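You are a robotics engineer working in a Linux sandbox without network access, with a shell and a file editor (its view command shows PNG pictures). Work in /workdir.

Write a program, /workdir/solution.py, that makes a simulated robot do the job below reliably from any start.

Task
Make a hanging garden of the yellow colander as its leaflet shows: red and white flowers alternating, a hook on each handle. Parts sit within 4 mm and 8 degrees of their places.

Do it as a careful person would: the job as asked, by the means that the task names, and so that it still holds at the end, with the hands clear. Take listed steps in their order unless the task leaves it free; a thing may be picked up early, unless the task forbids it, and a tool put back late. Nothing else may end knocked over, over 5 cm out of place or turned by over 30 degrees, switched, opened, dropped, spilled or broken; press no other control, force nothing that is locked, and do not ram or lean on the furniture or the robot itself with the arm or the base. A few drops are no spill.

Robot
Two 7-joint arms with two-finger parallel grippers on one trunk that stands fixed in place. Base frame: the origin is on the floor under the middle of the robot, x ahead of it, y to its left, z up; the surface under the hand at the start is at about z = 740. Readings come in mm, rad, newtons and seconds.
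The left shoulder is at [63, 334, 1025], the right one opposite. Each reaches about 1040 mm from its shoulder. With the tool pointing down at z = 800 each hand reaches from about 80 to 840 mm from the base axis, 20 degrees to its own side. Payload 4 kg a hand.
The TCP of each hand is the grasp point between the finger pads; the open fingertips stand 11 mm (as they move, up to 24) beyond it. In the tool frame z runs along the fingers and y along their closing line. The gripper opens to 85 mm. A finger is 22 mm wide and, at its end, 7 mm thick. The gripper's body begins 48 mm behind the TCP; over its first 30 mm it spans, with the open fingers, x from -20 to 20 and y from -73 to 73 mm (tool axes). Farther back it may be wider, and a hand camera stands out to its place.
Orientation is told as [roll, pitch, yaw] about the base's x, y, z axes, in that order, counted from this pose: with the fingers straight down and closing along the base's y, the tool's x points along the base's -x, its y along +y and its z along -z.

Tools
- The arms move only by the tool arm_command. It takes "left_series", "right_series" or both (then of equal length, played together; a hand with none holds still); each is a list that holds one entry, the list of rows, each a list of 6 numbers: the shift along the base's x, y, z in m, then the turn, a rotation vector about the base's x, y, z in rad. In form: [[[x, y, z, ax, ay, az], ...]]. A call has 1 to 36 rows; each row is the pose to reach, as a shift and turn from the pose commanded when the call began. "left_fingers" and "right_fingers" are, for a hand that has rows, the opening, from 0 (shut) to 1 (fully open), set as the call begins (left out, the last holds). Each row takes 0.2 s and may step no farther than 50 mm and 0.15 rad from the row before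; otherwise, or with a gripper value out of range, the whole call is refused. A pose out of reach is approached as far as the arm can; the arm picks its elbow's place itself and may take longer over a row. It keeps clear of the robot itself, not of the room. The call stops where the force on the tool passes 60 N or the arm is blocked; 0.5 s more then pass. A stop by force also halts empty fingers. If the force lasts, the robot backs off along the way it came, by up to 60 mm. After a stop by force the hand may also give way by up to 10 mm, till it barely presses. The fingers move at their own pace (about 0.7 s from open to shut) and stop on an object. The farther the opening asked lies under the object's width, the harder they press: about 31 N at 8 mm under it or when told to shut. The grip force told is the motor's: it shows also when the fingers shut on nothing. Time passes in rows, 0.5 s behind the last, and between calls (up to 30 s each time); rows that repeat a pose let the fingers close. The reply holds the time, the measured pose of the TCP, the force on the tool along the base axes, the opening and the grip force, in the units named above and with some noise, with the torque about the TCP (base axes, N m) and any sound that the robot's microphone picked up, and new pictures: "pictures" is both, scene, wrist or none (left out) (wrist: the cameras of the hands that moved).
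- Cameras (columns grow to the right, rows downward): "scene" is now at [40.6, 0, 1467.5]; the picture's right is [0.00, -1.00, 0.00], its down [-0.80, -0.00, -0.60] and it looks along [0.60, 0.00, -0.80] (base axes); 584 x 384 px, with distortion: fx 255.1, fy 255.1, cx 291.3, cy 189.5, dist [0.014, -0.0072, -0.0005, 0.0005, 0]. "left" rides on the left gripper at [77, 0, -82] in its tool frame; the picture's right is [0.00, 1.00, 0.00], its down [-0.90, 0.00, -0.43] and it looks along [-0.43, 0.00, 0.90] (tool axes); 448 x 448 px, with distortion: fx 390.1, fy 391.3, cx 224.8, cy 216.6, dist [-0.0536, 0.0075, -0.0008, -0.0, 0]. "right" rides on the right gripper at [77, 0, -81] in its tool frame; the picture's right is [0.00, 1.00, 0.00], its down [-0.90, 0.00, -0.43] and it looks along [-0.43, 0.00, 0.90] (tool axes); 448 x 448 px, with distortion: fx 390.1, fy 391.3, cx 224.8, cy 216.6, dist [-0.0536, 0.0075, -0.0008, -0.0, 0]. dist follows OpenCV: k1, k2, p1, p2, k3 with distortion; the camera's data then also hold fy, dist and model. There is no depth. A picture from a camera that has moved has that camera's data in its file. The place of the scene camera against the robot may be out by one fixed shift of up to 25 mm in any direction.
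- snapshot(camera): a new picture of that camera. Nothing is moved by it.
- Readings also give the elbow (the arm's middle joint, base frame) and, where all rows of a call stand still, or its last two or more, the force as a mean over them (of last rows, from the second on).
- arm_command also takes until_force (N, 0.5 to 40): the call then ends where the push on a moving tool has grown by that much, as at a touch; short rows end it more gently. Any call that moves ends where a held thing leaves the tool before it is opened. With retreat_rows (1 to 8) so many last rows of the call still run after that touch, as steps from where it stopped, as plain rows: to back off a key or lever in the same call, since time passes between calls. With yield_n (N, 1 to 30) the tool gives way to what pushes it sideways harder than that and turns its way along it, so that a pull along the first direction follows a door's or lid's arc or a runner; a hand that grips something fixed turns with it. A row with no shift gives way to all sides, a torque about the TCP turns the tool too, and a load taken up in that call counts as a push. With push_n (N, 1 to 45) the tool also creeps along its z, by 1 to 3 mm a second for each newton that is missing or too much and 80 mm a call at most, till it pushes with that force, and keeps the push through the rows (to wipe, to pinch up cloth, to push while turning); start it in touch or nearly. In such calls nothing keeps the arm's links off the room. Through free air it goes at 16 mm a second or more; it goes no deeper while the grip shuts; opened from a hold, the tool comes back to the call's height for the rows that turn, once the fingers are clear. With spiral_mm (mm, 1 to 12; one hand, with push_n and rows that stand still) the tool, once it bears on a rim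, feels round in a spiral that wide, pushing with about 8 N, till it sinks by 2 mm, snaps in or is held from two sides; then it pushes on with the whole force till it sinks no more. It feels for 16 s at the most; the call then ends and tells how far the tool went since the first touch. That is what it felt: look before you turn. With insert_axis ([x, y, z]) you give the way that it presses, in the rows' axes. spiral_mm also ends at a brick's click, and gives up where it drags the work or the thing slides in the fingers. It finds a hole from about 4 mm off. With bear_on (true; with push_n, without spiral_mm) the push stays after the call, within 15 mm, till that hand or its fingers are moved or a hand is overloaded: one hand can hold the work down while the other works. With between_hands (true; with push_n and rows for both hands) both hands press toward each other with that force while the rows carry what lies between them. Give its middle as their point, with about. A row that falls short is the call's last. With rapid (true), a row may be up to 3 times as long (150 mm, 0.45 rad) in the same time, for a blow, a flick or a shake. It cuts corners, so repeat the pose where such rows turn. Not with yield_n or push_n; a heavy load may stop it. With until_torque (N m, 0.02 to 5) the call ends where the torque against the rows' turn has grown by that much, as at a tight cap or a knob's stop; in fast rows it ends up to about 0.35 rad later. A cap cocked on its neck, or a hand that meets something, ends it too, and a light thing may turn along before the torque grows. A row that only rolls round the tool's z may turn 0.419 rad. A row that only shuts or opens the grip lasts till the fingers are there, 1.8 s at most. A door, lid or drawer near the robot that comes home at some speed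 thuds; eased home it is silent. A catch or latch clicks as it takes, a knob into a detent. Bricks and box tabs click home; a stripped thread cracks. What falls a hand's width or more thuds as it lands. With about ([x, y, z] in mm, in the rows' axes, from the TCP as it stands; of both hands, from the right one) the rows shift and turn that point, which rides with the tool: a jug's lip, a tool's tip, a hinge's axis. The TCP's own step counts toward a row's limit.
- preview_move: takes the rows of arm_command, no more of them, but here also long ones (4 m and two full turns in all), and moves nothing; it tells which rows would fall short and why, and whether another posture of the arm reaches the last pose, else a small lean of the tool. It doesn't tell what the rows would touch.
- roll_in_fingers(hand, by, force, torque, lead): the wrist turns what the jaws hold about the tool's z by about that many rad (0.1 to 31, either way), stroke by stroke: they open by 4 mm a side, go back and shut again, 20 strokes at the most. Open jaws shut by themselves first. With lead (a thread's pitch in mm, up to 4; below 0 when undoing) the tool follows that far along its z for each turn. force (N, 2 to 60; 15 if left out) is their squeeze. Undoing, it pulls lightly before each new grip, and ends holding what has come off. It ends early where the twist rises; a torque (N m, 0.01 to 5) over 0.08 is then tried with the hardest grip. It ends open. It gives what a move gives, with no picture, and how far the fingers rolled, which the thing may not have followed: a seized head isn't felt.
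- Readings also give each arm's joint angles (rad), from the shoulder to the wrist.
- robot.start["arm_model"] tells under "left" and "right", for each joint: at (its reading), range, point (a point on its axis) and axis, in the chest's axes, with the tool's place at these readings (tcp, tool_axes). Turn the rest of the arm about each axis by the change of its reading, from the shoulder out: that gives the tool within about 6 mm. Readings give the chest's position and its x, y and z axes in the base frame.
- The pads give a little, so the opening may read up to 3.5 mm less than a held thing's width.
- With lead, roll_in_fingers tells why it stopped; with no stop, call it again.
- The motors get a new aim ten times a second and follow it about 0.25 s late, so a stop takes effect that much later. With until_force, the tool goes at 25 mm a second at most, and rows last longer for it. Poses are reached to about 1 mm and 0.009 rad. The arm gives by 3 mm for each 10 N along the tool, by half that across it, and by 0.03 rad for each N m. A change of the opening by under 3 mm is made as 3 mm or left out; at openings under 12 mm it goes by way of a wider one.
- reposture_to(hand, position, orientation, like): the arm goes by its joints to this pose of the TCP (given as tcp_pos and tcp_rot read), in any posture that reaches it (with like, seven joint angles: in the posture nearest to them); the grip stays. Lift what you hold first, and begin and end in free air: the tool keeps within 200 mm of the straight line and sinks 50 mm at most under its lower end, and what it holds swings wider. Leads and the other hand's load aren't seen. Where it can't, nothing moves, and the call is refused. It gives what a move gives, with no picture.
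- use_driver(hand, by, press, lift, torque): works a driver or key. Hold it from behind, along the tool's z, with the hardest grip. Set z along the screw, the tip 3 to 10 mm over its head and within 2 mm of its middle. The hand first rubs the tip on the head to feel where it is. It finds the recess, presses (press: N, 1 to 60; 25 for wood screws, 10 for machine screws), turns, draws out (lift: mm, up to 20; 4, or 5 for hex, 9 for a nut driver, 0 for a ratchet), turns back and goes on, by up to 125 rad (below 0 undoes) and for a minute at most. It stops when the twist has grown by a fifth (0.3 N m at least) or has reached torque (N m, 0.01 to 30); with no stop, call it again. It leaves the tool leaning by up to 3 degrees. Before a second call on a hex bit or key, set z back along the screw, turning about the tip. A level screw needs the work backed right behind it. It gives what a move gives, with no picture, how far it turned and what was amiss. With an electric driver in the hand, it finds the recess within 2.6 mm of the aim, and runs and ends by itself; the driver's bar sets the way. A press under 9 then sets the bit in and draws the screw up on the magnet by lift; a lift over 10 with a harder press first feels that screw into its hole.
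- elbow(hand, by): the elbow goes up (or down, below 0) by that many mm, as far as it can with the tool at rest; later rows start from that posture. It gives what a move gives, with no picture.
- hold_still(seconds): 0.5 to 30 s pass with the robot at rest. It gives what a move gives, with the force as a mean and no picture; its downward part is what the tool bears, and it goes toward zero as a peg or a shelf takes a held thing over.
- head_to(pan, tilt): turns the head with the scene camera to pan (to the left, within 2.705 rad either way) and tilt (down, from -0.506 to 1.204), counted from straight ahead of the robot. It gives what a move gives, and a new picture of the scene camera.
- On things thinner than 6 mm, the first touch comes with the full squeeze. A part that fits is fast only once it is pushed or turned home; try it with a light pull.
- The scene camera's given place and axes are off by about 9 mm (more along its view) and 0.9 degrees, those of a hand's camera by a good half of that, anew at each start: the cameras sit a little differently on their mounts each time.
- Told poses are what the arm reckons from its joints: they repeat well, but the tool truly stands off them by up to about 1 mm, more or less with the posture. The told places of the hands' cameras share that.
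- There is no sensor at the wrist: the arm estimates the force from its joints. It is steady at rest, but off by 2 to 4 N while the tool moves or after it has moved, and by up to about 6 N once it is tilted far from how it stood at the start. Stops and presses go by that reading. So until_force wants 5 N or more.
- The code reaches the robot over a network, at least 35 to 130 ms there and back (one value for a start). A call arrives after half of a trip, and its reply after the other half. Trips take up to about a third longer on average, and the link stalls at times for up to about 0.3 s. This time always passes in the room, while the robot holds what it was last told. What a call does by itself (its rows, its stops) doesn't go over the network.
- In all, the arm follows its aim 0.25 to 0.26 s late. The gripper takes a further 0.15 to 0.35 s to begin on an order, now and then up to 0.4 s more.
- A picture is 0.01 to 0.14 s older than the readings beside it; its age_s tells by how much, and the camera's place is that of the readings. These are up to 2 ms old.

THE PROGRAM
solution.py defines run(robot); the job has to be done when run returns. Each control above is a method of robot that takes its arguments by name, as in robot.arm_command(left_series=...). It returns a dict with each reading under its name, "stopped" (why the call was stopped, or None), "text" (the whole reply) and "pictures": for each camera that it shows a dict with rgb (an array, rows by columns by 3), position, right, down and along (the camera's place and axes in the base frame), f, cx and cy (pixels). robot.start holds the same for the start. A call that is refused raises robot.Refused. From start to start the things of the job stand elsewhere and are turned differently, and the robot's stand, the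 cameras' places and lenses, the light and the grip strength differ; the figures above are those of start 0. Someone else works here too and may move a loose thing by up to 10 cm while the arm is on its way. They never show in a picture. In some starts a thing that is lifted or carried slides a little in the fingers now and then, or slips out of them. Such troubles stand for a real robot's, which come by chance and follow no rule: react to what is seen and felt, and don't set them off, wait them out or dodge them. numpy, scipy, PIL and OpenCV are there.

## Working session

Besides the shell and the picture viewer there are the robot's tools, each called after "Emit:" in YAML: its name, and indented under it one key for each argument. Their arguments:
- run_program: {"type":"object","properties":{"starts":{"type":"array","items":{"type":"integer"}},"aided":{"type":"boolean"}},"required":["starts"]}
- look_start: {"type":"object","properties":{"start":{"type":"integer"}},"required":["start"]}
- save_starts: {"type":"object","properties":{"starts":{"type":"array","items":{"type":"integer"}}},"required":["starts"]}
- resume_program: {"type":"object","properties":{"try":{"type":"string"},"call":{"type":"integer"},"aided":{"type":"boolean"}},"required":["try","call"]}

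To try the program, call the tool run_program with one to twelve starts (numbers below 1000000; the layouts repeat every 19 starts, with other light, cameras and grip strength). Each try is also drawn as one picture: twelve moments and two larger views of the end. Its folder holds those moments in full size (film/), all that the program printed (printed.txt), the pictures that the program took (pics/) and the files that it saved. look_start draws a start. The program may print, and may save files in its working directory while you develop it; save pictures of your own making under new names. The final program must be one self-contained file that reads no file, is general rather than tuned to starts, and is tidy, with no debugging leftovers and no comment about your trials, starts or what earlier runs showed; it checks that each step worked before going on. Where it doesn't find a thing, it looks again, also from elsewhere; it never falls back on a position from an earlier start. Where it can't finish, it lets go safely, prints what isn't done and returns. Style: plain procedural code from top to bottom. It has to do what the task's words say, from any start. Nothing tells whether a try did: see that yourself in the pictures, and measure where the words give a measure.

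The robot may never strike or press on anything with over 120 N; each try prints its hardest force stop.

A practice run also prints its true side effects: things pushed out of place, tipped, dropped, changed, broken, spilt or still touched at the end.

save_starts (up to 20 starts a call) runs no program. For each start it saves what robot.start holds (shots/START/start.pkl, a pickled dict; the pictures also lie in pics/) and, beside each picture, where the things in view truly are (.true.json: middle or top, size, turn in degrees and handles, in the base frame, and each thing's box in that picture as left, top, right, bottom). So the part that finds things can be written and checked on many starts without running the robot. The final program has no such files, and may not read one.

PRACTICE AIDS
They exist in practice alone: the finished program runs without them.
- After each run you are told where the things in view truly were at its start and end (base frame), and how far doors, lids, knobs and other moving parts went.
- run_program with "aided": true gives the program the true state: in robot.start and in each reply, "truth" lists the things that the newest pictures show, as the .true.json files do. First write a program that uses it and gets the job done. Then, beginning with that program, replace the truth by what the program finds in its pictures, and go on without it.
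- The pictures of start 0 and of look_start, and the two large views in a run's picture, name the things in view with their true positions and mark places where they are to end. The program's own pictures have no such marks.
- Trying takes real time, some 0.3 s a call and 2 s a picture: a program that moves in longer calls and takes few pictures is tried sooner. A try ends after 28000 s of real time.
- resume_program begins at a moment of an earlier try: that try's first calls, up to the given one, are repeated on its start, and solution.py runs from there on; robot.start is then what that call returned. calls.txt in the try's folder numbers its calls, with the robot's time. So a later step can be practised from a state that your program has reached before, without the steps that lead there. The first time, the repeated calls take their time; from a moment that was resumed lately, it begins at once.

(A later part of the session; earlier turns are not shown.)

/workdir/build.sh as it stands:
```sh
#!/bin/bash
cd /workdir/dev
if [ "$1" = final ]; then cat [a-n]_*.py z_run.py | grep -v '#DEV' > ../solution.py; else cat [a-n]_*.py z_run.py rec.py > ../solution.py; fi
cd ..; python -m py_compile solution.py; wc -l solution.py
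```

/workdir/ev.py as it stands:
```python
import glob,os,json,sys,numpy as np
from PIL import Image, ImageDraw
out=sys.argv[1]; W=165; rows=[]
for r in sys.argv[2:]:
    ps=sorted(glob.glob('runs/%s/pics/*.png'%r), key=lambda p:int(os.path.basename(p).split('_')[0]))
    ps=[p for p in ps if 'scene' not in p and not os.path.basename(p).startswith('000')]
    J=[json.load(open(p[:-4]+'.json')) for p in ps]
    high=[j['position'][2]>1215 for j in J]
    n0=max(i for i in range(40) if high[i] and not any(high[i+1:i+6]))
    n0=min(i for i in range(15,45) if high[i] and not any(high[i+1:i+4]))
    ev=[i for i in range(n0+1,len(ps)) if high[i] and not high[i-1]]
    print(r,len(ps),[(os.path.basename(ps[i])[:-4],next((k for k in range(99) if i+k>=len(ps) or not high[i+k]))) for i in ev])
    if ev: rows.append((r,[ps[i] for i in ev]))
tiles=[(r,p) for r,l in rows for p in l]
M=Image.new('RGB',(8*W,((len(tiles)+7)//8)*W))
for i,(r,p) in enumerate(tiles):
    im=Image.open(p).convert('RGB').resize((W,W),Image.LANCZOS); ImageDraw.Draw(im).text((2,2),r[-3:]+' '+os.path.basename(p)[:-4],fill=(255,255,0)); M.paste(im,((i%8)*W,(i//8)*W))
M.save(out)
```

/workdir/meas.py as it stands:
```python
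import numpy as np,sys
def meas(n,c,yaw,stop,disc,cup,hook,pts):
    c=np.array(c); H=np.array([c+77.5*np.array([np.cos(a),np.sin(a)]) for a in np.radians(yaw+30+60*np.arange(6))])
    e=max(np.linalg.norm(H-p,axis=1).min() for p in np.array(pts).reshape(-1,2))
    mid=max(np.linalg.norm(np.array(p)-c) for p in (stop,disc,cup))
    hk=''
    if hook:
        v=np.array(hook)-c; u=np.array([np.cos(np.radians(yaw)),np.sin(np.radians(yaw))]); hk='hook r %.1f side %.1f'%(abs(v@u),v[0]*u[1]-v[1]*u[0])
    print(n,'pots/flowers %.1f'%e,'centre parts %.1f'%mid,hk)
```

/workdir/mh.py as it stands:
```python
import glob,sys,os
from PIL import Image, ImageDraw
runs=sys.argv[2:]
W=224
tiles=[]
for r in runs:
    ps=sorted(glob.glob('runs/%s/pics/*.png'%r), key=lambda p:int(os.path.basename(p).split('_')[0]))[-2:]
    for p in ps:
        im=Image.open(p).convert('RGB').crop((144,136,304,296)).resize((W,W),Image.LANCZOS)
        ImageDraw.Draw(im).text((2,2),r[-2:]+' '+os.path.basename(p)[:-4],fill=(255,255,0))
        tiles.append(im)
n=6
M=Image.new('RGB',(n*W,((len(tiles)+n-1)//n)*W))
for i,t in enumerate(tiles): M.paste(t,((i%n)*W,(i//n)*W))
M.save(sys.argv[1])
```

```bash
cd /workdir; ./build.sh final; cmp solution.py final_075.py && echo same
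```

```text
1969 solution.py
same
```

Emit:
run_program:
  starts: [164,167,169,170,172,173,175,176,177,178,179,180]

```text
start 164: the program ran to its end; ended at 1134 s after 669 calls; force stops 0; side effects: none; picture: runs/076_start164/film.png
truly, at the start (base frame, mm): yellow colander middle [544.0, -33.0, 805.0], turned -90.0 degrees; blue cup stopper middle [754.0, 174.0, 756.0], turned 9.0 degrees; cork pot disc middle [432.0, 281.0, 751.0], turned 174.0 degrees; clay watering cup middle [735.0, 409.0, 780.0], turned 178.0 degrees; round drain pad middle [753.0, 290.0, 750.0], turned -14.0 degrees; white flower plug middle [889.0, -385.0, 788.0], turned 39.0 degrees; red flower plug middle [393.0, -401.0, 788.0], turned -24.0 degrees; little clay pot middle [370.0, -549.0, 767.0], turned -58.0 degrees; white flower plug middle [482.0, -504.0, 788.0], turned 152.0 degrees; little clay pot middle [669.0, -483.0, 767.0], turned 143.0 degrees; red flower plug middle [718.0, -186.0, 788.0], turned 77.0 degrees; little clay pot middle [455.0, -294.0, 767.0], turned -134.0 degrees; large steel hook middle [759.0, -408.0, 770.0], turned -92.0 degrees; little clay pot middle [651.0, -302.0, 767.0], turned -91.0 degrees; red flower plug middle [680.0, -619.0, 788.0], turned 52.0 degrees; little clay pot middle [486.0, -613.0, 767.0], turned 175.0 degrees
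truly, at the end (base frame, mm): yellow colander middle [544.0, -33.0, 805.0], turned -90.0 degrees; blue cup stopper middle [545.0, -31.0, 911.0], turned -1.0 degrees; cork pot disc middle [544.0, -33.0, 875.0], turned 150.0 degrees; clay watering cup middle [544.0, -33.0, 864.0], turned 129.0 degrees; white flower plug middle [467.0, -33.0, 882.0], turned 26.0 degrees; red flower plug middle [507.0, -98.0, 882.0], turned 15.0 degrees; little clay pot middle [505.0, 34.0, 857.0], turned -68.0 degrees; white flower plug middle [582.0, 35.0, 882.0], turned -169.0 degrees; little clay pot middle [620.0, -32.0, 857.0], turned 129.0 degrees; red flower plug middle [621.0, -32.0, 882.0], turned 35.0 degrees; little clay pot middle [583.0, -99.0, 857.0], turned -35.0 degrees; large steel hook middle [543.0, 104.0, 845.0], turned 90.0 degrees; little clay pot middle [582.0, 34.0, 857.0], turned -30.0 degrees; red flower plug middle [505.0, 34.0, 882.0], turned 42.0 degrees; little clay pot middle [467.0, -32.0, 857.0], turned -132.0 degrees; little clay pot middle [506.0, -98.0, 857.0], turned -47.0 degrees
The hanging garden is finished.

start 167: the program ran to its end; ended at 1596 s after 889 calls; force stops 0; side effects: none; picture: runs/076_start167/film.png
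truly, at the start (base frame, mm): yellow colander middle [528.0, -10.0, 805.0], turned -178.0 degrees; blue cup stopper middle [647.0, 284.0, 756.0], turned -152.0 degrees; cork pot disc middle [432.0, 315.0, 751.0], turned 65.0 degrees; clay watering cup middle [740.0, 301.0, 780.0], turned -18.0 degrees; round drain pad middle [771.0, 441.0, 750.0], turned 166.0 degrees; white flower plug middle [849.0, -383.0, 788.0], turned -64.0 degrees; red flower plug middle [391.0, -256.0, 788.0], turned -177.0 degrees; little clay pot middle [546.0, -338.0, 767.0], turned -111.0 degrees; white flower plug middle [306.0, -242.0, 788.0], turned -157.0 degrees; little clay pot middle [552.0, -192.0, 767.0], turned -67.0 degrees; red flower plug middle [601.0, -520.0, 788.0], turned -28.0 degrees; little clay pot middle [631.0, -384.0, 767.0], turned -1.0 degrees; large steel hook middle [783.0, -319.0, 770.0], turned -93.0 degrees; little clay pot middle [542.0, -422.0, 767.0], turned 86.0 degrees; red flower plug middle [650.0, -248.0, 788.0], turned -145.0 degrees; little clay pot middle [313.0, -440.0, 767.0], turned -116.0 degrees
truly, at the end (base frame, mm): yellow colander middle [528.0, -10.0, 805.0], turned -178.0 degrees; blue cup stopper middle [527.0, -12.0, 911.0], turned 168.0 degrees; cork pot disc middle [528.0, -11.0, 875.0], turned 2.0 degrees; clay watering cup middle [528.0, -11.0, 864.0], turned -58.0 degrees; white flower plug middle [524.0, 67.0, 882.0], turned 55.0 degrees; red flower plug middle [531.0, -89.0, 882.0], turned -67.0 degrees; little clay pot middle [459.0, 25.0, 857.0], turned -114.0 degrees; white flower plug middle [462.0, -53.0, 882.0], turned -57.0 degrees; little clay pot middle [462.0, -53.0, 857.0], turned -147.0 degrees; red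 flower plug middle [594.0, 30.0, 882.0], turned 20.0 degrees; little clay pot middle [524.0, 66.0, 857.0], turned 117.0 degrees; large steel hook middle [390.0, -17.0, 846.0], turned -178.0 degrees; little clay pot middle [596.0, -48.0, 857.0], turned 87.0 degrees; red flower plug middle [459.0, 24.0, 882.0], turned -166.0 degrees; little clay pot middle [531.0, -89.0, 857.0], turned -17.0 degrees; little clay pot middle [594.0, 30.0, 857.0], turned 2.0 degrees
The hanging garden is finished.

start 169: the program ran to its end; ended at 1052 s after 662 calls; force stops 0; side effects: none; picture: runs/076_start169/film.png
truly, at the start (base frame, mm): yellow colander middle [439.0, -29.0, 805.0], turned 178.0 degrees; blue cup stopper middle [697.0, 15.0, 756.0], turned -13.0 degrees; cork pot disc middle [514.0, 320.0, 751.0], turned 124.0 degrees; clay watering cup middle [815.0, 321.0, 780.0], turned 21.0 degrees; round drain pad middle [824.0, 414.0, 750.0], turned 39.0 degrees; white flower plug middle [833.0, -498.0, 788.0], turned 7.0 degrees; red flower plug middle [403.0, -467.0, 788.0], turned -116.0 degrees; little clay pot middle [551.0, -230.0, 767.0], turned -66.0 degrees; white flower plug middle [479.0, -538.0, 788.0], turned 170.0 degrees; little clay pot middle [561.0, -421.0, 767.0], turned -22.0 degrees; red flower plug middle [646.0, -445.0, 788.0], turned -155.0 degrees; little clay pot middle [451.0, -223.0, 767.0], turned -2.0 degrees; large steel hook middle [763.0, -307.0, 770.0], turned -101.0 degrees; little clay pot middle [888.0, -334.0, 767.0], turned -33.0 degrees; red flower plug middle [432.0, -363.0, 788.0], turned -68.0 degrees; little clay pot middle [644.0, -84.0, 767.0], turned -71.0 degrees
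truly, at the end (base frame, mm): yellow colander middle [439.0, -29.0, 805.0], turned 178.0 degrees; blue cup stopper middle [440.0, -28.0, 911.0], turned -4.0 degrees; cork pot disc middle [439.0, -28.0, 875.0], turned 58.0 degrees; clay watering cup middle [440.0, -29.0, 864.0], turned -19.0 degrees; white flower plug middle [507.0, 8.0, 882.0], turned 86.0 degrees; red flower plug middle [505.0, -69.0, 882.0], turned 33.0 degrees; little clay pot middle [442.0, 48.0, 857.0], turned 36.0 degrees; white flower plug middle [436.0, -104.0, 882.0], turned -92.0 degrees; little clay pot middle [507.0, 8.0, 857.0], turned 25.0 degrees; red flower plug middle [443.0, 49.0, 882.0], turned -10.0 degrees; little clay pot middle [373.0, 13.0, 857.0], turned -59.0 degrees; large steel hook middle [302.0, -24.0, 845.0], turned 178.0 degrees; little clay pot middle [436.0, -104.0, 857.0], turned 45.0 degrees; red flower plug middle [372.0, -64.0, 882.0], turned -39.0 degrees; little clay pot middle [371.0, -64.0, 857.0], turned -144.0 degrees; little clay pot middle [504.0, -70.0, 857.0], turned 118.0 degrees
The hanging garden is finished.

start 170: the program ran to its end; ended at 1037 s after 648 calls; force stops 0; side effects: none; picture: runs/076_start170/film.png
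truly, at the start (base frame, mm): yellow colander middle [625.0, -26.0, 805.0], turned -174.0 degrees; blue cup stopper middle [733.0, 375.0, 756.0], turned 166.0 degrees; cork pot disc middle [487.0, 265.0, 751.0], turned 77.0 degrees; clay watering cup middle [749.0, 156.0, 780.0], turned -90.0 degrees; round drain pad middle [821.0, 301.0, 750.0], turned 97.0 degrees; white flower plug middle [702.0, -532.0, 788.0], turned -118.0 degrees; red flower plug middle [856.0, -491.0, 788.0], turned 120.0 degrees; little clay pot middle [435.0, -353.0, 767.0], turned -30.0 degrees; white flower plug middle [359.0, -445.0, 788.0], turned 12.0 degrees; little clay pot middle [630.0, -306.0, 767.0], turned -84.0 degrees; red flower plug middle [591.0, -542.0, 788.0], turned 141.0 degrees; little clay pot middle [639.0, -445.0, 767.0], turned -173.0 degrees; large steel hook middle [744.0, -274.0, 770.0], turned -85.0 degrees; little clay pot middle [658.0, -212.0, 767.0], turned -96.0 degrees; red flower plug middle [859.0, -392.0, 788.0], turned 117.0 degrees; little clay pot middle [408.0, -236.0, 767.0], turned 44.0 degrees
truly, at the end (base frame, mm): yellow colander middle [625.0, -26.0, 805.0], turned -174.0 degrees; blue cup stopper middle [627.0, -27.0, 911.0], turned 135.0 degrees; cork pot disc middle [625.0, -25.0, 875.0], turned 66.0 degrees; clay watering cup middle [626.0, -26.0, 864.0], turned -100.0 degrees; white flower plug middle [618.0, 51.0, 882.0], turned -131.0 degrees; red flower plug middle [556.0, 7.0, 882.0], turned 122.0 degrees; little clay pot middle [617.0, 51.0, 857.0], turned 78.0 degrees; white flower plug middle [563.0, -70.0, 882.0], turned 122.0 degrees; little clay pot middle [688.0, 20.0, 857.0], turned -53.0 degrees; red flower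 plug middle [689.0, 19.0, 882.0], turned 153.0 degrees; little clay pot middle [555.0, 6.0, 857.0], turned 169.0 degrees; large steel hook middle [490.0, -40.0, 845.0], turned -175.0 degrees; little clay pot middle [563.0, -71.0, 857.0], turned -86.0 degrees; red flower plug middle [634.0, -102.0, 882.0], turned -144.0 degrees; little clay pot middle [634.0, -101.0, 857.0], turned 105.0 degrees; little clay pot middle [696.0, -57.0, 857.0], turned 125.0 degrees
The hanging garden is finished.

start 172: the program ran to its end; ended at 1155 s after 693 calls; force stops 0; side effects: none; picture: runs/076_start172/film.png
truly, at the start (base frame, mm): yellow colander middle [546.0, 30.0, 805.0], turned -81.0 degrees; cork pot disc middle [528.0, 359.0, 751.0], turned 104.0 degrees; clay watering cup middle [800.0, 347.0, 780.0], turned 60.0 degrees; round drain pad middle [890.0, 322.0, 750.0], turned -141.0 degrees; white flower plug middle [855.0, -310.0, 788.0], turned -58.0 degrees; red flower plug middle [431.0, -418.0, 788.0], turned -167.0 degrees; little clay pot middle [524.0, -198.0, 767.0], turned -85.0 degrees; white flower plug middle [450.0, -294.0, 788.0], turned -71.0 degrees; little clay pot middle [665.0, -516.0, 767.0], turned -43.0 degrees; red flower plug middle [576.0, -558.0, 788.0], turned -39.0 degrees; little clay pot middle [532.0, -311.0, 767.0], turned -78.0 degrees; large steel hook middle [756.0, -294.0, 770.0], turned -92.0 degrees; little clay pot middle [716.0, -184.0, 767.0], turned 51.0 degrees; red flower plug middle [628.0, -204.0, 788.0], turned 127.0 degrees; little clay pot middle [644.0, -293.0, 767.0], turned -97.0 degrees; little clay pot middle [403.0, -202.0, 767.0], turned 1.0 degrees
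truly, at the end (base frame, mm): yellow colander middle [546.0, 30.0, 805.0], turned -81.0 degrees; blue cup stopper middle [547.0, 28.0, 911.0], turned -55.0 degrees; cork pot disc middle [546.0, 29.0, 875.0], turned 98.0 degrees; clay watering cup middle [547.0, 29.0, 864.0], turned 25.0 degrees; white flower plug middle [594.0, -31.0, 882.0], turned 52.0 degrees; red flower plug middle [499.0, 91.0, 882.0], turned 172.0 degrees; little clay pot middle [574.0, 100.0, 857.0], turned -18.0 degrees; white flower plug middle [469.0, 18.0, 882.0], turned -69.0 degrees; little clay pot middle [594.0, -32.0, 857.0], turned 75.0 degrees; red flower plug middle [518.0, -43.0, 882.0], turned 33.0 degrees; little clay pot middle [517.0, -43.0, 857.0], turned 1.0 degrees; large steel hook middle [567.0, -106.0, 845.0], turned -80.0 degrees; little clay pot middle [623.0, 40.0, 857.0], turned 48.0 degrees; red flower plug middle [623.0, 41.0, 882.0], turned 168.0 degrees; little clay pot middle [470.0, 18.0, 857.0], turned -118.0 degrees; little clay pot middle [498.0, 91.0, 857.0], turned -41.0 degrees
The hanging garden is finished.

start 173: the program ran to its end; ended at 1293 s after 772 calls; force stops 0; side effects: none; picture: runs/076_start173/film.png
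truly, at the start (base frame, mm): yellow colander middle [566.0, 83.0, 805.0], turned 4.0 degrees; blue cup stopper middle [671.0, 316.0, 756.0], turned -89.0 degrees; cork pot disc middle [500.0, 370.0, 751.0], turned 2.0 degrees; clay watering cup middle [888.0, 319.0, 780.0], turned -108.0 degrees; round drain pad middle [827.0, 526.0, 750.0], turned -179.0 degrees; white flower plug middle [654.0, -339.0, 788.0], turned 137.0 degrees; red flower plug middle [547.0, -366.0, 788.0], turned -162.0 degrees; little clay pot middle [600.0, -166.0, 767.0], turned -17.0 degrees; white flower plug middle [353.0, -61.0, 788.0], turned -79.0 degrees; little clay pot middle [345.0, -216.0, 767.0], turned -48.0 degrees; red flower plug middle [819.0, -426.0, 788.0], turned -103.0 degrees; little clay pot middle [451.0, -268.0, 767.0], turned -153.0 degrees; large steel hook middle [730.0, -251.0, 770.0], turned -81.0 degrees; little clay pot middle [699.0, -151.0, 767.0], turned -114.0 degrees; red flower plug middle [593.0, -257.0, 788.0], turned 113.0 degrees; little clay pot middle [847.0, -266.0, 767.0], turned 129.0 degrees
truly, at the end (base frame, mm): yellow colander middle [566.0, 83.0, 805.0], turned 4.0 degrees; blue cup stopper middle [568.0, 83.0, 911.0], turned -115.0 degrees; cork pot disc middle [567.0, 83.0, 875.0], turned -56.0 degrees; clay watering cup middle [567.0, 82.0, 864.0], turned 95.0 degrees; white flower plug middle [563.0, 159.0, 882.0], turned 105.0 degrees; red flower plug middle [574.0, 5.0, 882.0], turned -85.0 degrees; little clay pot middle [503.0, 39.0, 857.0], turned 31.0 degrees; white flower plug middle [638.0, 48.0, 882.0], turned -16.0 degrees; little clay pot middle [573.0, 5.0, 857.0], turned 44.0 degrees; red flower plug middle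 [498.0, 115.0, 882.0], turned -104.0 degrees; little clay pot middle [562.0, 159.0, 857.0], turned -57.0 degrees; large steel hook middle [431.0, 73.0, 845.0], turned -176.0 degrees; little clay pot middle [631.0, 125.0, 857.0], turned -41.0 degrees; red flower plug middle [632.0, 126.0, 882.0], turned -176.0 degrees; little clay pot middle [637.0, 48.0, 857.0], turned 89.0 degrees; little clay pot middle [497.0, 115.0, 857.0], turned -46.0 degrees
The hanging garden is finished.

start 175: the program ran to its end; ended at 1721 s after 1021 calls; force stops 0; side effects: none; picture: runs/076_start175/film.png
truly, at the start (base frame, mm): yellow colander middle [503.0, 137.0, 805.0], turned -179.0 degrees; blue cup stopper middle [867.0, 507.0, 756.0], turned 99.0 degrees; cork pot disc middle [482.0, 464.0, 751.0], turned 138.0 degrees; clay watering cup middle [895.0, 424.0, 780.0], turned 180.0 degrees; round drain pad middle [737.0, 363.0, 750.0], turned -17.0 degrees; white flower plug middle [725.0, -354.0, 788.0], turned -50.0 degrees; red flower plug middle [557.0, -187.0, 788.0], turned -177.0 degrees; little clay pot middle [433.0, -306.0, 767.0], turned -142.0 degrees; white flower plug middle [537.0, -299.0, 788.0], turned -84.0 degrees; little clay pot middle [526.0, -416.0, 767.0], turned -167.0 degrees; red flower plug middle [676.0, -83.0, 788.0], turned -119.0 degrees; little clay pot middle [644.0, -219.0, 767.0], turned -94.0 degrees; large steel hook middle [758.0, -135.0, 770.0], turned -95.0 degrees; little clay pot middle [716.0, 44.0, 767.0], turned 17.0 degrees; red flower plug middle [872.0, -149.0, 788.0], turned 175.0 degrees; little clay pot middle [620.0, -320.0, 767.0], turned 151.0 degrees
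truly, at the end (base frame, mm): yellow colander middle [503.0, 137.0, 805.0], turned -179.0 degrees; blue cup stopper middle [502.0, 134.0, 911.0], turned 87.0 degrees; cork pot disc middle [502.0, 136.0, 875.0], turned 121.0 degrees; clay watering cup middle [502.0, 135.0, 864.0], turned -170.0 degrees; white flower plug middle [437.0, 94.0, 882.0], turned 36.0 degrees; red flower plug middle [434.0, 172.0, 882.0], turned 153.0 degrees; little clay pot middle [504.0, 58.0, 857.0], turned -64.0 degrees; white flower plug middle [500.0, 213.0, 882.0], turned -53.0 degrees; little clay pot middle [436.0, 95.0, 857.0], turned -127.0 degrees; red flower plug middle [569.0, 177.0, 882.0], turned -108.0 degrees; little clay pot middle [569.0, 98.0, 857.0], turned -147.0 degrees; large steel hook middle [365.0, 133.0, 845.0], turned -178.0 degrees; little clay pot middle [569.0, 176.0, 857.0], turned 89.0 degrees; red flower plug middle [505.0, 57.0, 882.0], turned -115.0 degrees; little clay pot middle [434.0, 173.0, 857.0], turned 130.0 degrees; little clay pot middle [499.0, 213.0, 857.0], turned -138.0 degrees
The hanging garden is finished.

start 176: the program ran to its end; ended at 1157 s after 718 calls; force stops 0; side effects: none; picture: runs/076_start176/film.png
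truly, at the start (base frame, mm): yellow colander middle [421.0, -19.0, 805.0], turned -3.0 degrees; blue cup stopper middle [681.0, 296.0, 756.0], turned -110.0 degrees; cork pot disc middle [504.0, 354.0, 751.0], turned 5.0 degrees; clay watering cup middle [624.0, 157.0, 780.0], turned 135.0 degrees; round drain pad middle [865.0, 215.0, 750.0], turned 43.0 degrees; white flower plug middle [647.0, -284.0, 788.0], turned -68.0 degrees; red flower plug middle [601.0, -386.0, 788.0], turned -35.0 degrees; little clay pot middle [519.0, -333.0, 767.0], turned -79.0 degrees; white flower plug middle [489.0, -438.0, 788.0], turned 178.0 degrees; little clay pot middle [913.0, -345.0, 767.0], turned 95.0 degrees; red flower plug middle [666.0, -494.0, 788.0], turned 70.0 degrees; little clay pot middle [601.0, -201.0, 767.0], turned -111.0 degrees; large steel hook middle [756.0, -259.0, 770.0], turned -86.0 degrees; little clay pot middle [747.0, -144.0, 767.0], turned -108.0 degrees; red flower plug middle [779.0, -477.0, 788.0], turned -54.0 degrees; little clay pot middle [420.0, -264.0, 767.0], turned -166.0 degrees
truly, at the end (base frame, mm): yellow colander middle [421.0, -19.0, 805.0], turned -3.0 degrees; blue cup stopper middle [420.0, -18.0, 911.0], turned -149.0 degrees; cork pot disc middle [421.0, -18.0, 875.0], turned -63.0 degrees; clay watering cup middle [421.0, -18.0, 864.0], turned 115.0 degrees; white flower plug middle [416.0, -94.0, 882.0], turned 1.0 degrees; red flower plug middle [352.0, -53.0, 882.0], turned 105.0 degrees; little clay pot middle [416.0, -95.0, 857.0], turned 32.0 degrees; white flower plug middle [356.0, 24.0, 882.0], turned 169.0 degrees; little clay pot middle [352.0, -52.0, 857.0], turned -179.0 degrees; red flower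 plug middle [485.0, -61.0, 882.0], turned 20.0 degrees; little clay pot middle [355.0, 24.0, 857.0], turned -128.0 degrees; large steel hook middle [284.0, -11.0, 845.0], turned 176.0 degrees; little clay pot middle [424.0, 60.0, 857.0], turned -156.0 degrees; red flower plug middle [423.0, 61.0, 882.0], turned 85.0 degrees; little clay pot middle [485.0, -60.0, 857.0], turned 132.0 degrees; little clay pot middle [489.0, 18.0, 857.0], turned 95.0 degrees
The hanging garden is finished.

start 177: the program ran to its end; ended at 1182 s after 741 calls; force stops 0; side effects: none; picture: runs/076_start177/film.png
truly, at the start (base frame, mm): yellow colander middle [481.0, 99.0, 805.0], turned 115.0 degrees; blue cup stopper middle [704.0, 38.0, 756.0], turned -156.0 degrees; cork pot disc middle [506.0, 450.0, 751.0], turned 100.0 degrees; clay watering cup middle [737.0, 135.0, 780.0], turned 52.0 degrees; round drain pad middle [713.0, 297.0, 750.0], turned 51.0 degrees; white flower plug middle [756.0, -451.0, 788.0], turned -115.0 degrees; red flower plug middle [391.0, -166.0, 788.0], turned 17.0 degrees; little clay pot middle [511.0, -139.0, 767.0], turned -18.0 degrees; white flower plug middle [440.0, -363.0, 788.0], turned 13.0 degrees; little clay pot middle [680.0, -137.0, 767.0], turned -63.0 degrees; red flower plug middle [551.0, -430.0, 788.0], turned 172.0 degrees; little clay pot middle [484.0, -281.0, 767.0], turned 154.0 degrees; large steel hook middle [733.0, -232.0, 770.0], turned -80.0 degrees; little clay pot middle [822.0, -234.0, 767.0], turned 90.0 degrees; red flower plug middle [744.0, -47.0, 788.0], turned -8.0 degrees; little clay pot middle [629.0, -357.0, 767.0], turned 82.0 degrees
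truly, at the end (base frame, mm): yellow colander middle [481.0, 99.0, 805.0], turned 115.0 degrees; blue cup stopper middle [482.0, 98.0, 911.0], turned -134.0 degrees; cork pot disc middle [481.0, 99.0, 875.0], turned 54.0 degrees; clay watering cup middle [482.0, 99.0, 864.0], turned 42.0 degrees; white flower plug middle [487.0, 177.0, 882.0], turned 25.0 degrees; red flower plug middle [473.0, 23.0, 882.0], turned 55.0 degrees; little clay pot middle [410.0, 67.0, 857.0], turned -114.0 degrees; white flower plug middle [411.0, 67.0, 882.0], turned 45.0 degrees; little clay pot middle [551.0, 131.0, 857.0], turned -10.0 degrees; red flower plug middle [552.0, 131.0, 882.0], turned -100.0 degrees; little clay pot middle [544.0, 54.0, 857.0], turned 97.0 degrees; large steel hook middle [423.0, 223.0, 845.0], turned 108.0 degrees; little clay pot middle [488.0, 176.0, 857.0], turned 178.0 degrees; red flower plug middle [418.0, 143.0, 882.0], turned -48.0 degrees; little clay pot middle [473.0, 23.0, 857.0], turned -140.0 degrees; little clay pot middle [417.0, 144.0, 857.0], turned 173.0 degrees
The hanging garden is finished.

start 178: the program ran to its end; ended at 1136 s after 690 calls; force stops 0; side effects: none; picture: runs/076_start178/film.png
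truly, at the start (base frame, mm): yellow colander middle [547.0, 55.0, 805.0], turned -93.0 degrees; blue cup stopper middle [746.0, 103.0, 756.0], turned -177.0 degrees; cork pot disc middle [490.0, 434.0, 751.0], turned -114.0 degrees; clay watering cup middle [768.0, 336.0, 780.0], turned 55.0 degrees; round drain pad middle [819.0, 502.0, 750.0], turned -61.0 degrees; white flower plug middle [565.0, -351.0, 788.0], turned 18.0 degrees; red flower plug middle [388.0, -291.0, 788.0], turned -176.0 degrees; little clay pot middle [372.0, -155.0, 767.0], turned 156.0 degrees; white flower plug middle [665.0, -511.0, 788.0], turned -90.0 degrees; little clay pot middle [740.0, 22.0, 767.0], turned 65.0 degrees; red flower plug middle [627.0, -256.0, 788.0], turned -140.0 degrees; little clay pot middle [822.0, -319.0, 767.0], turned 43.0 degrees; large steel hook middle [731.0, -266.0, 770.0], turned -104.0 degrees; little clay pot middle [613.0, -162.0, 767.0], turned 91.0 degrees; red flower plug middle [407.0, -452.0, 788.0], turned 122.0 degrees; little clay pot middle [738.0, -147.0, 767.0], turned -103.0 degrees
truly, at the end (base frame, mm): yellow colander middle [547.0, 55.0, 805.0], turned -93.0 degrees; blue cup stopper middle [547.0, 54.0, 911.0], turned -52.0 degrees; cork pot disc middle [547.0, 54.0, 875.0], turned 147.0 degrees; clay watering cup middle [547.0, 54.0, 864.0], turned 55.0 degrees; white flower plug middle [589.0, 119.0, 882.0], turned 25.0 degrees; red flower plug middle [506.0, -11.0, 882.0], turned -165.0 degrees; little clay pot middle [512.0, 122.0, 857.0], turned -98.0 degrees; white flower plug middle [583.0, -15.0, 882.0], turned 27.0 degrees; little clay pot middle [506.0, -10.0, 857.0], turned 29.0 degrees; red flower plug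 middle [512.0, 121.0, 882.0], turned -160.0 degrees; little clay pot middle [583.0, -15.0, 857.0], turned 178.0 degrees; large steel hook middle [541.0, -81.0, 845.0], turned -91.0 degrees; little clay pot middle [470.0, 58.0, 857.0], turned 45.0 degrees; red flower plug middle [624.0, 49.0, 882.0], turned 101.0 degrees; little clay pot middle [589.0, 118.0, 857.0], turned -15.0 degrees; little clay pot middle [623.0, 49.0, 857.0], turned 114.0 degrees
The hanging garden is finished.

start 179: the program ran to its end; ended at 1086 s after 671 calls; force stops 0; side effects: none; picture: runs/076_start179/film.png
truly, at the start (base frame, mm): yellow colander middle [565.0, 90.0, 805.0], turned -92.0 degrees; blue cup stopper middle [752.0, 276.0, 756.0], turned 129.0 degrees; cork pot disc middle [523.0, 412.0, 751.0], turned -21.0 degrees; clay watering cup middle [735.0, 355.0, 780.0], turned 94.0 degrees; round drain pad middle [758.0, 522.0, 750.0], turned -2.0 degrees; white flower plug middle [415.0, -329.0, 788.0], turned -79.0 degrees; red flower plug middle [812.0, -382.0, 788.0], turned 75.0 degrees; little clay pot middle [332.0, -206.0, 767.0], turned -111.0 degrees; white flower plug middle [684.0, -451.0, 788.0], turned -173.0 degrees; little clay pot middle [539.0, -229.0, 767.0], turned -173.0 degrees; red flower plug middle [639.0, -340.0, 788.0], turned -58.0 degrees; little clay pot middle [445.0, -140.0, 767.0], turned -162.0 degrees; large steel hook middle [733.0, -220.0, 770.0], turned -103.0 degrees; little clay pot middle [702.0, -108.0, 767.0], turned 78.0 degrees; red flower plug middle [893.0, -284.0, 788.0], turned -49.0 degrees; little clay pot middle [519.0, -312.0, 767.0], turned 169.0 degrees
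truly, at the end (base frame, mm): yellow colander middle [565.0, 90.0, 805.0], turned -92.0 degrees; blue cup stopper middle [565.0, 92.0, 911.0], turned 98.0 degrees; cork pot disc middle [565.0, 90.0, 875.0], turned -32.0 degrees; clay watering cup middle [565.0, 91.0, 864.0], turned 64.0 degrees; white flower plug middle [489.0, 93.0, 882.0], turned -80.0 degrees; red flower plug middle [642.0, 88.0, 882.0], turned 135.0 degrees; little clay pot middle [525.0, 24.0, 857.0], turned -3.0 degrees; white flower plug middle [606.0, 156.0, 882.0], turned -145.0 degrees; little clay pot middle [602.0, 22.0, 857.0], turned -93.0 degrees; red flower plug middle [529.0, 159.0, 882.0], turned -79.0 degrees; little clay pot middle [529.0, 160.0, 857.0], turned -61.0 degrees; large steel hook middle [560.0, -48.0, 845.0], turned -93.0 degrees; little clay pot middle [606.0, 155.0, 857.0], turned 158.0 degrees; red flower plug middle [524.0, 25.0, 882.0], turned 12.0 degrees; little clay pot middle [488.0, 93.0, 857.0], turned -180.0 degrees; little clay pot middle [642.0, 88.0, 857.0], turned -149.0 degrees
The hanging garden is finished.

start 180: the program ran to its end; ended at 1160 s after 710 calls; force stops 0; side effects: none; picture: runs/076_start180/film.png
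truly, at the start (base frame, mm): yellow colander middle [510.0, -134.0, 805.0], turned 165.0 degrees; blue cup stopper middle [884.0, 152.0, 756.0], turned 153.0 degrees; cork pot disc middle [478.0, 231.0, 751.0], turned -65.0 degrees; clay watering cup middle [828.0, 325.0, 780.0], turned -173.0 degrees; round drain pad middle [707.0, 273.0, 750.0], turned -86.0 degrees; white flower plug middle [694.0, -576.0, 788.0], turned -95.0 degrees; red flower plug middle [497.0, -471.0, 788.0], turned -44.0 degrees; little clay pot middle [837.0, -508.0, 767.0], turned -78.0 degrees; white flower plug middle [592.0, -560.0, 788.0], turned -80.0 degrees; little clay pot middle [639.0, -341.0, 767.0], turned 96.0 degrees; red flower plug middle [416.0, -600.0, 788.0], turned -135.0 degrees; little clay pot middle [387.0, -356.0, 767.0], turned 15.0 degrees; large steel hook middle [734.0, -361.0, 770.0], turned -94.0 degrees; little clay pot middle [726.0, -685.0, 767.0], turned -120.0 degrees; red flower plug middle [688.0, -503.0, 788.0], turned -87.0 degrees; little clay pot middle [607.0, -433.0, 767.0], turned 42.0 degrees
truly, at the end (base frame, mm): yellow colander middle [510.0, -134.0, 805.0], turned 165.0 degrees; blue cup stopper middle [511.0, -137.0, 911.0], turned 114.0 degrees; cork pot disc middle [510.0, -134.0, 875.0], turned -75.0 degrees; clay watering cup middle [511.0, -136.0, 864.0], turned 137.0 degrees; white flower plug middle [490.0, -210.0, 882.0], turned 36.0 degrees; red flower plug middle [529.0, -60.0, 882.0], turned 98.0 degrees; little clay pot middle [490.0, -210.0, 857.0], turned 39.0 degrees; white flower plug middle [456.0, -82.0, 882.0], turned -90.0 degrees; little clay pot middle [456.0, -81.0, 857.0], turned 27.0 degrees; red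 flower plug middle [565.0, -189.0, 882.0], turned 24.0 degrees; little clay pot middle [586.0, -115.0, 857.0], turned 34.0 degrees; large steel hook middle [378.0, -99.0, 846.0], turned 165.0 degrees; little clay pot middle [529.0, -61.0, 857.0], turned 1.0 degrees; red flower plug middle [436.0, -156.0, 882.0], turned -49.0 degrees; little clay pot middle [435.0, -155.0, 857.0], turned -49.0 degrees; little clay pot middle [565.0, -190.0, 857.0], turned 106.0 degrees
The hanging garden is finished.
```

```bash
cd /workdir; python - <<'E'
from meas import meas
meas(164,(544,-33),-90,(545,-31),(544,-33),(544,-33),(543,104),[467,-33,507,-98,505,34,582,35,620,-32,621,-32,583,-99,582,34,467,-32,506,-98])
meas(167,(528,-10),-178,(527,-12),(528,-11),(528,-11),(390,-17),[524,67,531,-89,459,25,462,-53,594,30,524,66,596,-48,459,24])
meas(169,(439,-29),178,(440,-28),(439,-28),(440,-29),(302,-24),[507,8,505,-69,442,48,436,-104,443,49,373,13,372,-64,371,-64,504,-70])
meas(170,(625,-26),-174,(627,-27),(625,-25),(626,-26),(490,-40),[618,51,556,7,617,51,563,-70,688,20,689,19,555,6,563,-71,634,-102,634,-101,696,-57])
meas(172,(546,30),-81,(547,28),(546,29),(547,29),(567,-106),[594,-31,499,91,574,100,469,18,594,-32,518,-43,517,-43,623,40,623,41,470,18,498,91])
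meas(173,(566,83),4,(568,83),(567,83),(567,82),(431,73),[563,159,574,5,503,39,638,48,573,5,498,115,562,159,631,125,632,126,637,48,497,115])
meas(175,(503,137),-179,(502,134),(502,136),(502,135),(365,133),[437,94,434,172,504,58,500,213,436,95,569,177,569,98,569,176,505,57,434,173,499,213])
meas(176,(421,-19),-3,(420,-18),(421,-18),(421,-18),(284,-11),[416,-94,352,-53,416,-95,356,24,352,-52,485,-61,355,24,424,60,423,61,485,-60,489,18])
meas(177,(481,99),115,(482,98),(481,99),(482,99),(423,223),[487,177,473,23,410,67,411,67,551,131,552,131,544,54,488,176,418,143,417,144])
meas(178,(547,55),-93,(547,54),(547,54),(547,54),(541,-81),[589,119,506,-11,512,122,583,-15,506,-10,512,121,470,58,624,49,589,118,623,49])
meas(179,(565,90),-92,(565,92),(565,90),(565,91),(560,-48),[489,93,642,88,525,24,606,156,602,22,529,159,529,160,606,155,524,25,488,93])
meas(180,(510,-134),165,(511,-137),(510,-134),(511,-136),(378,-99),[490,-210,529,-60,456,-82,456,-81,565,-189,586,-115,529,-61,436,-156,435,-155,565,-190])
E
R=$(ls runs | grep ^076); python mh.py /tmp/h.png $R; python ev.py /tmp/a.png $R
```

```text
164 pots/flowers 2.7 centre parts 2.2 hook r 137.0 side 1.0
167 pots/flowers 2.5 centre parts 2.2 hook r 138.2 side -2.2
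169 pots/flowers 2.5 centre parts 1.4 hook r 137.1 side 0.2
170 pots/flowers 2.3 centre parts 2.2 hook r 135.7 side 0.2
172 pots/flowers 2.4 centre parts 2.2 hook r 137.6 side 0.5
173 pots/flowers 2.7 centre parts 2.0 hook r 135.4 side 0.6
175 pots/flowers 3.1 centre parts 3.2 hook r 138.0 side -1.6
176 pots/flowers 3.3 centre parts 1.4 hook r 137.2 side -0.8
177 pots/flowers 1.7 centre parts 1.4 hook r 136.9 side -0.2
178 pots/flowers 3.1 centre parts 1.0 hook r 136.1 side -1.1
179 pots/flowers 1.6 centre parts 2.0 hook r 138.1 side 0.2
180 pots/flowers 2.9 centre parts 3.2 hook r 136.6 side -0.4
076_start164 129 [('163_right', 1), ('515_right', 1), ('710_right', 1)]
076_start167 144 [('266_right', 1), ('371_right', 1), ('397_right', 1), ('944_right', 1)]
076_start169 130 [('321_right', 1), ('709_right', 1)]
076_start170 127 [('695_right', 1)]
076_start172 134 [('179_left', 5), ('734_right', 1)]
076_start173 150 [('168_right', 1), ('220_left', 1), ('241_left', 1), ('267_left', 1), ('293_left', 1), ('818_right', 1)]
076_start175 200 [('188_left', 1), ('426_right', 1), ('570_right', 1), ('595_right', 1), ('617_right', 1), ('642_right', 1), ('667_right', 1), ('689_right', 1), ('716_right', 1), ('741_right', 1), ('766_right', 1), ('792_right', 1), ('813_right', 1), ('836_right', 1), ('858_right', 1), ('888_right', 1), ('1069_right', 1)]
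076_start176 142 [('348_right', 1), ('456_right', 1), ('567_right', 1), ('767_right', 1)]
076_start177 143 [('146_left', 1), ('293_right', 1), ('405_right', 1), ('781_right', 1)]
076_start178 134 [('171_left', 1), ('732_right', 1)]
076_start179 128 [('711_right', 1)]
076_start180 138 [('235_right', 1), ('400_right', 1), ('759_right', 1)]
```

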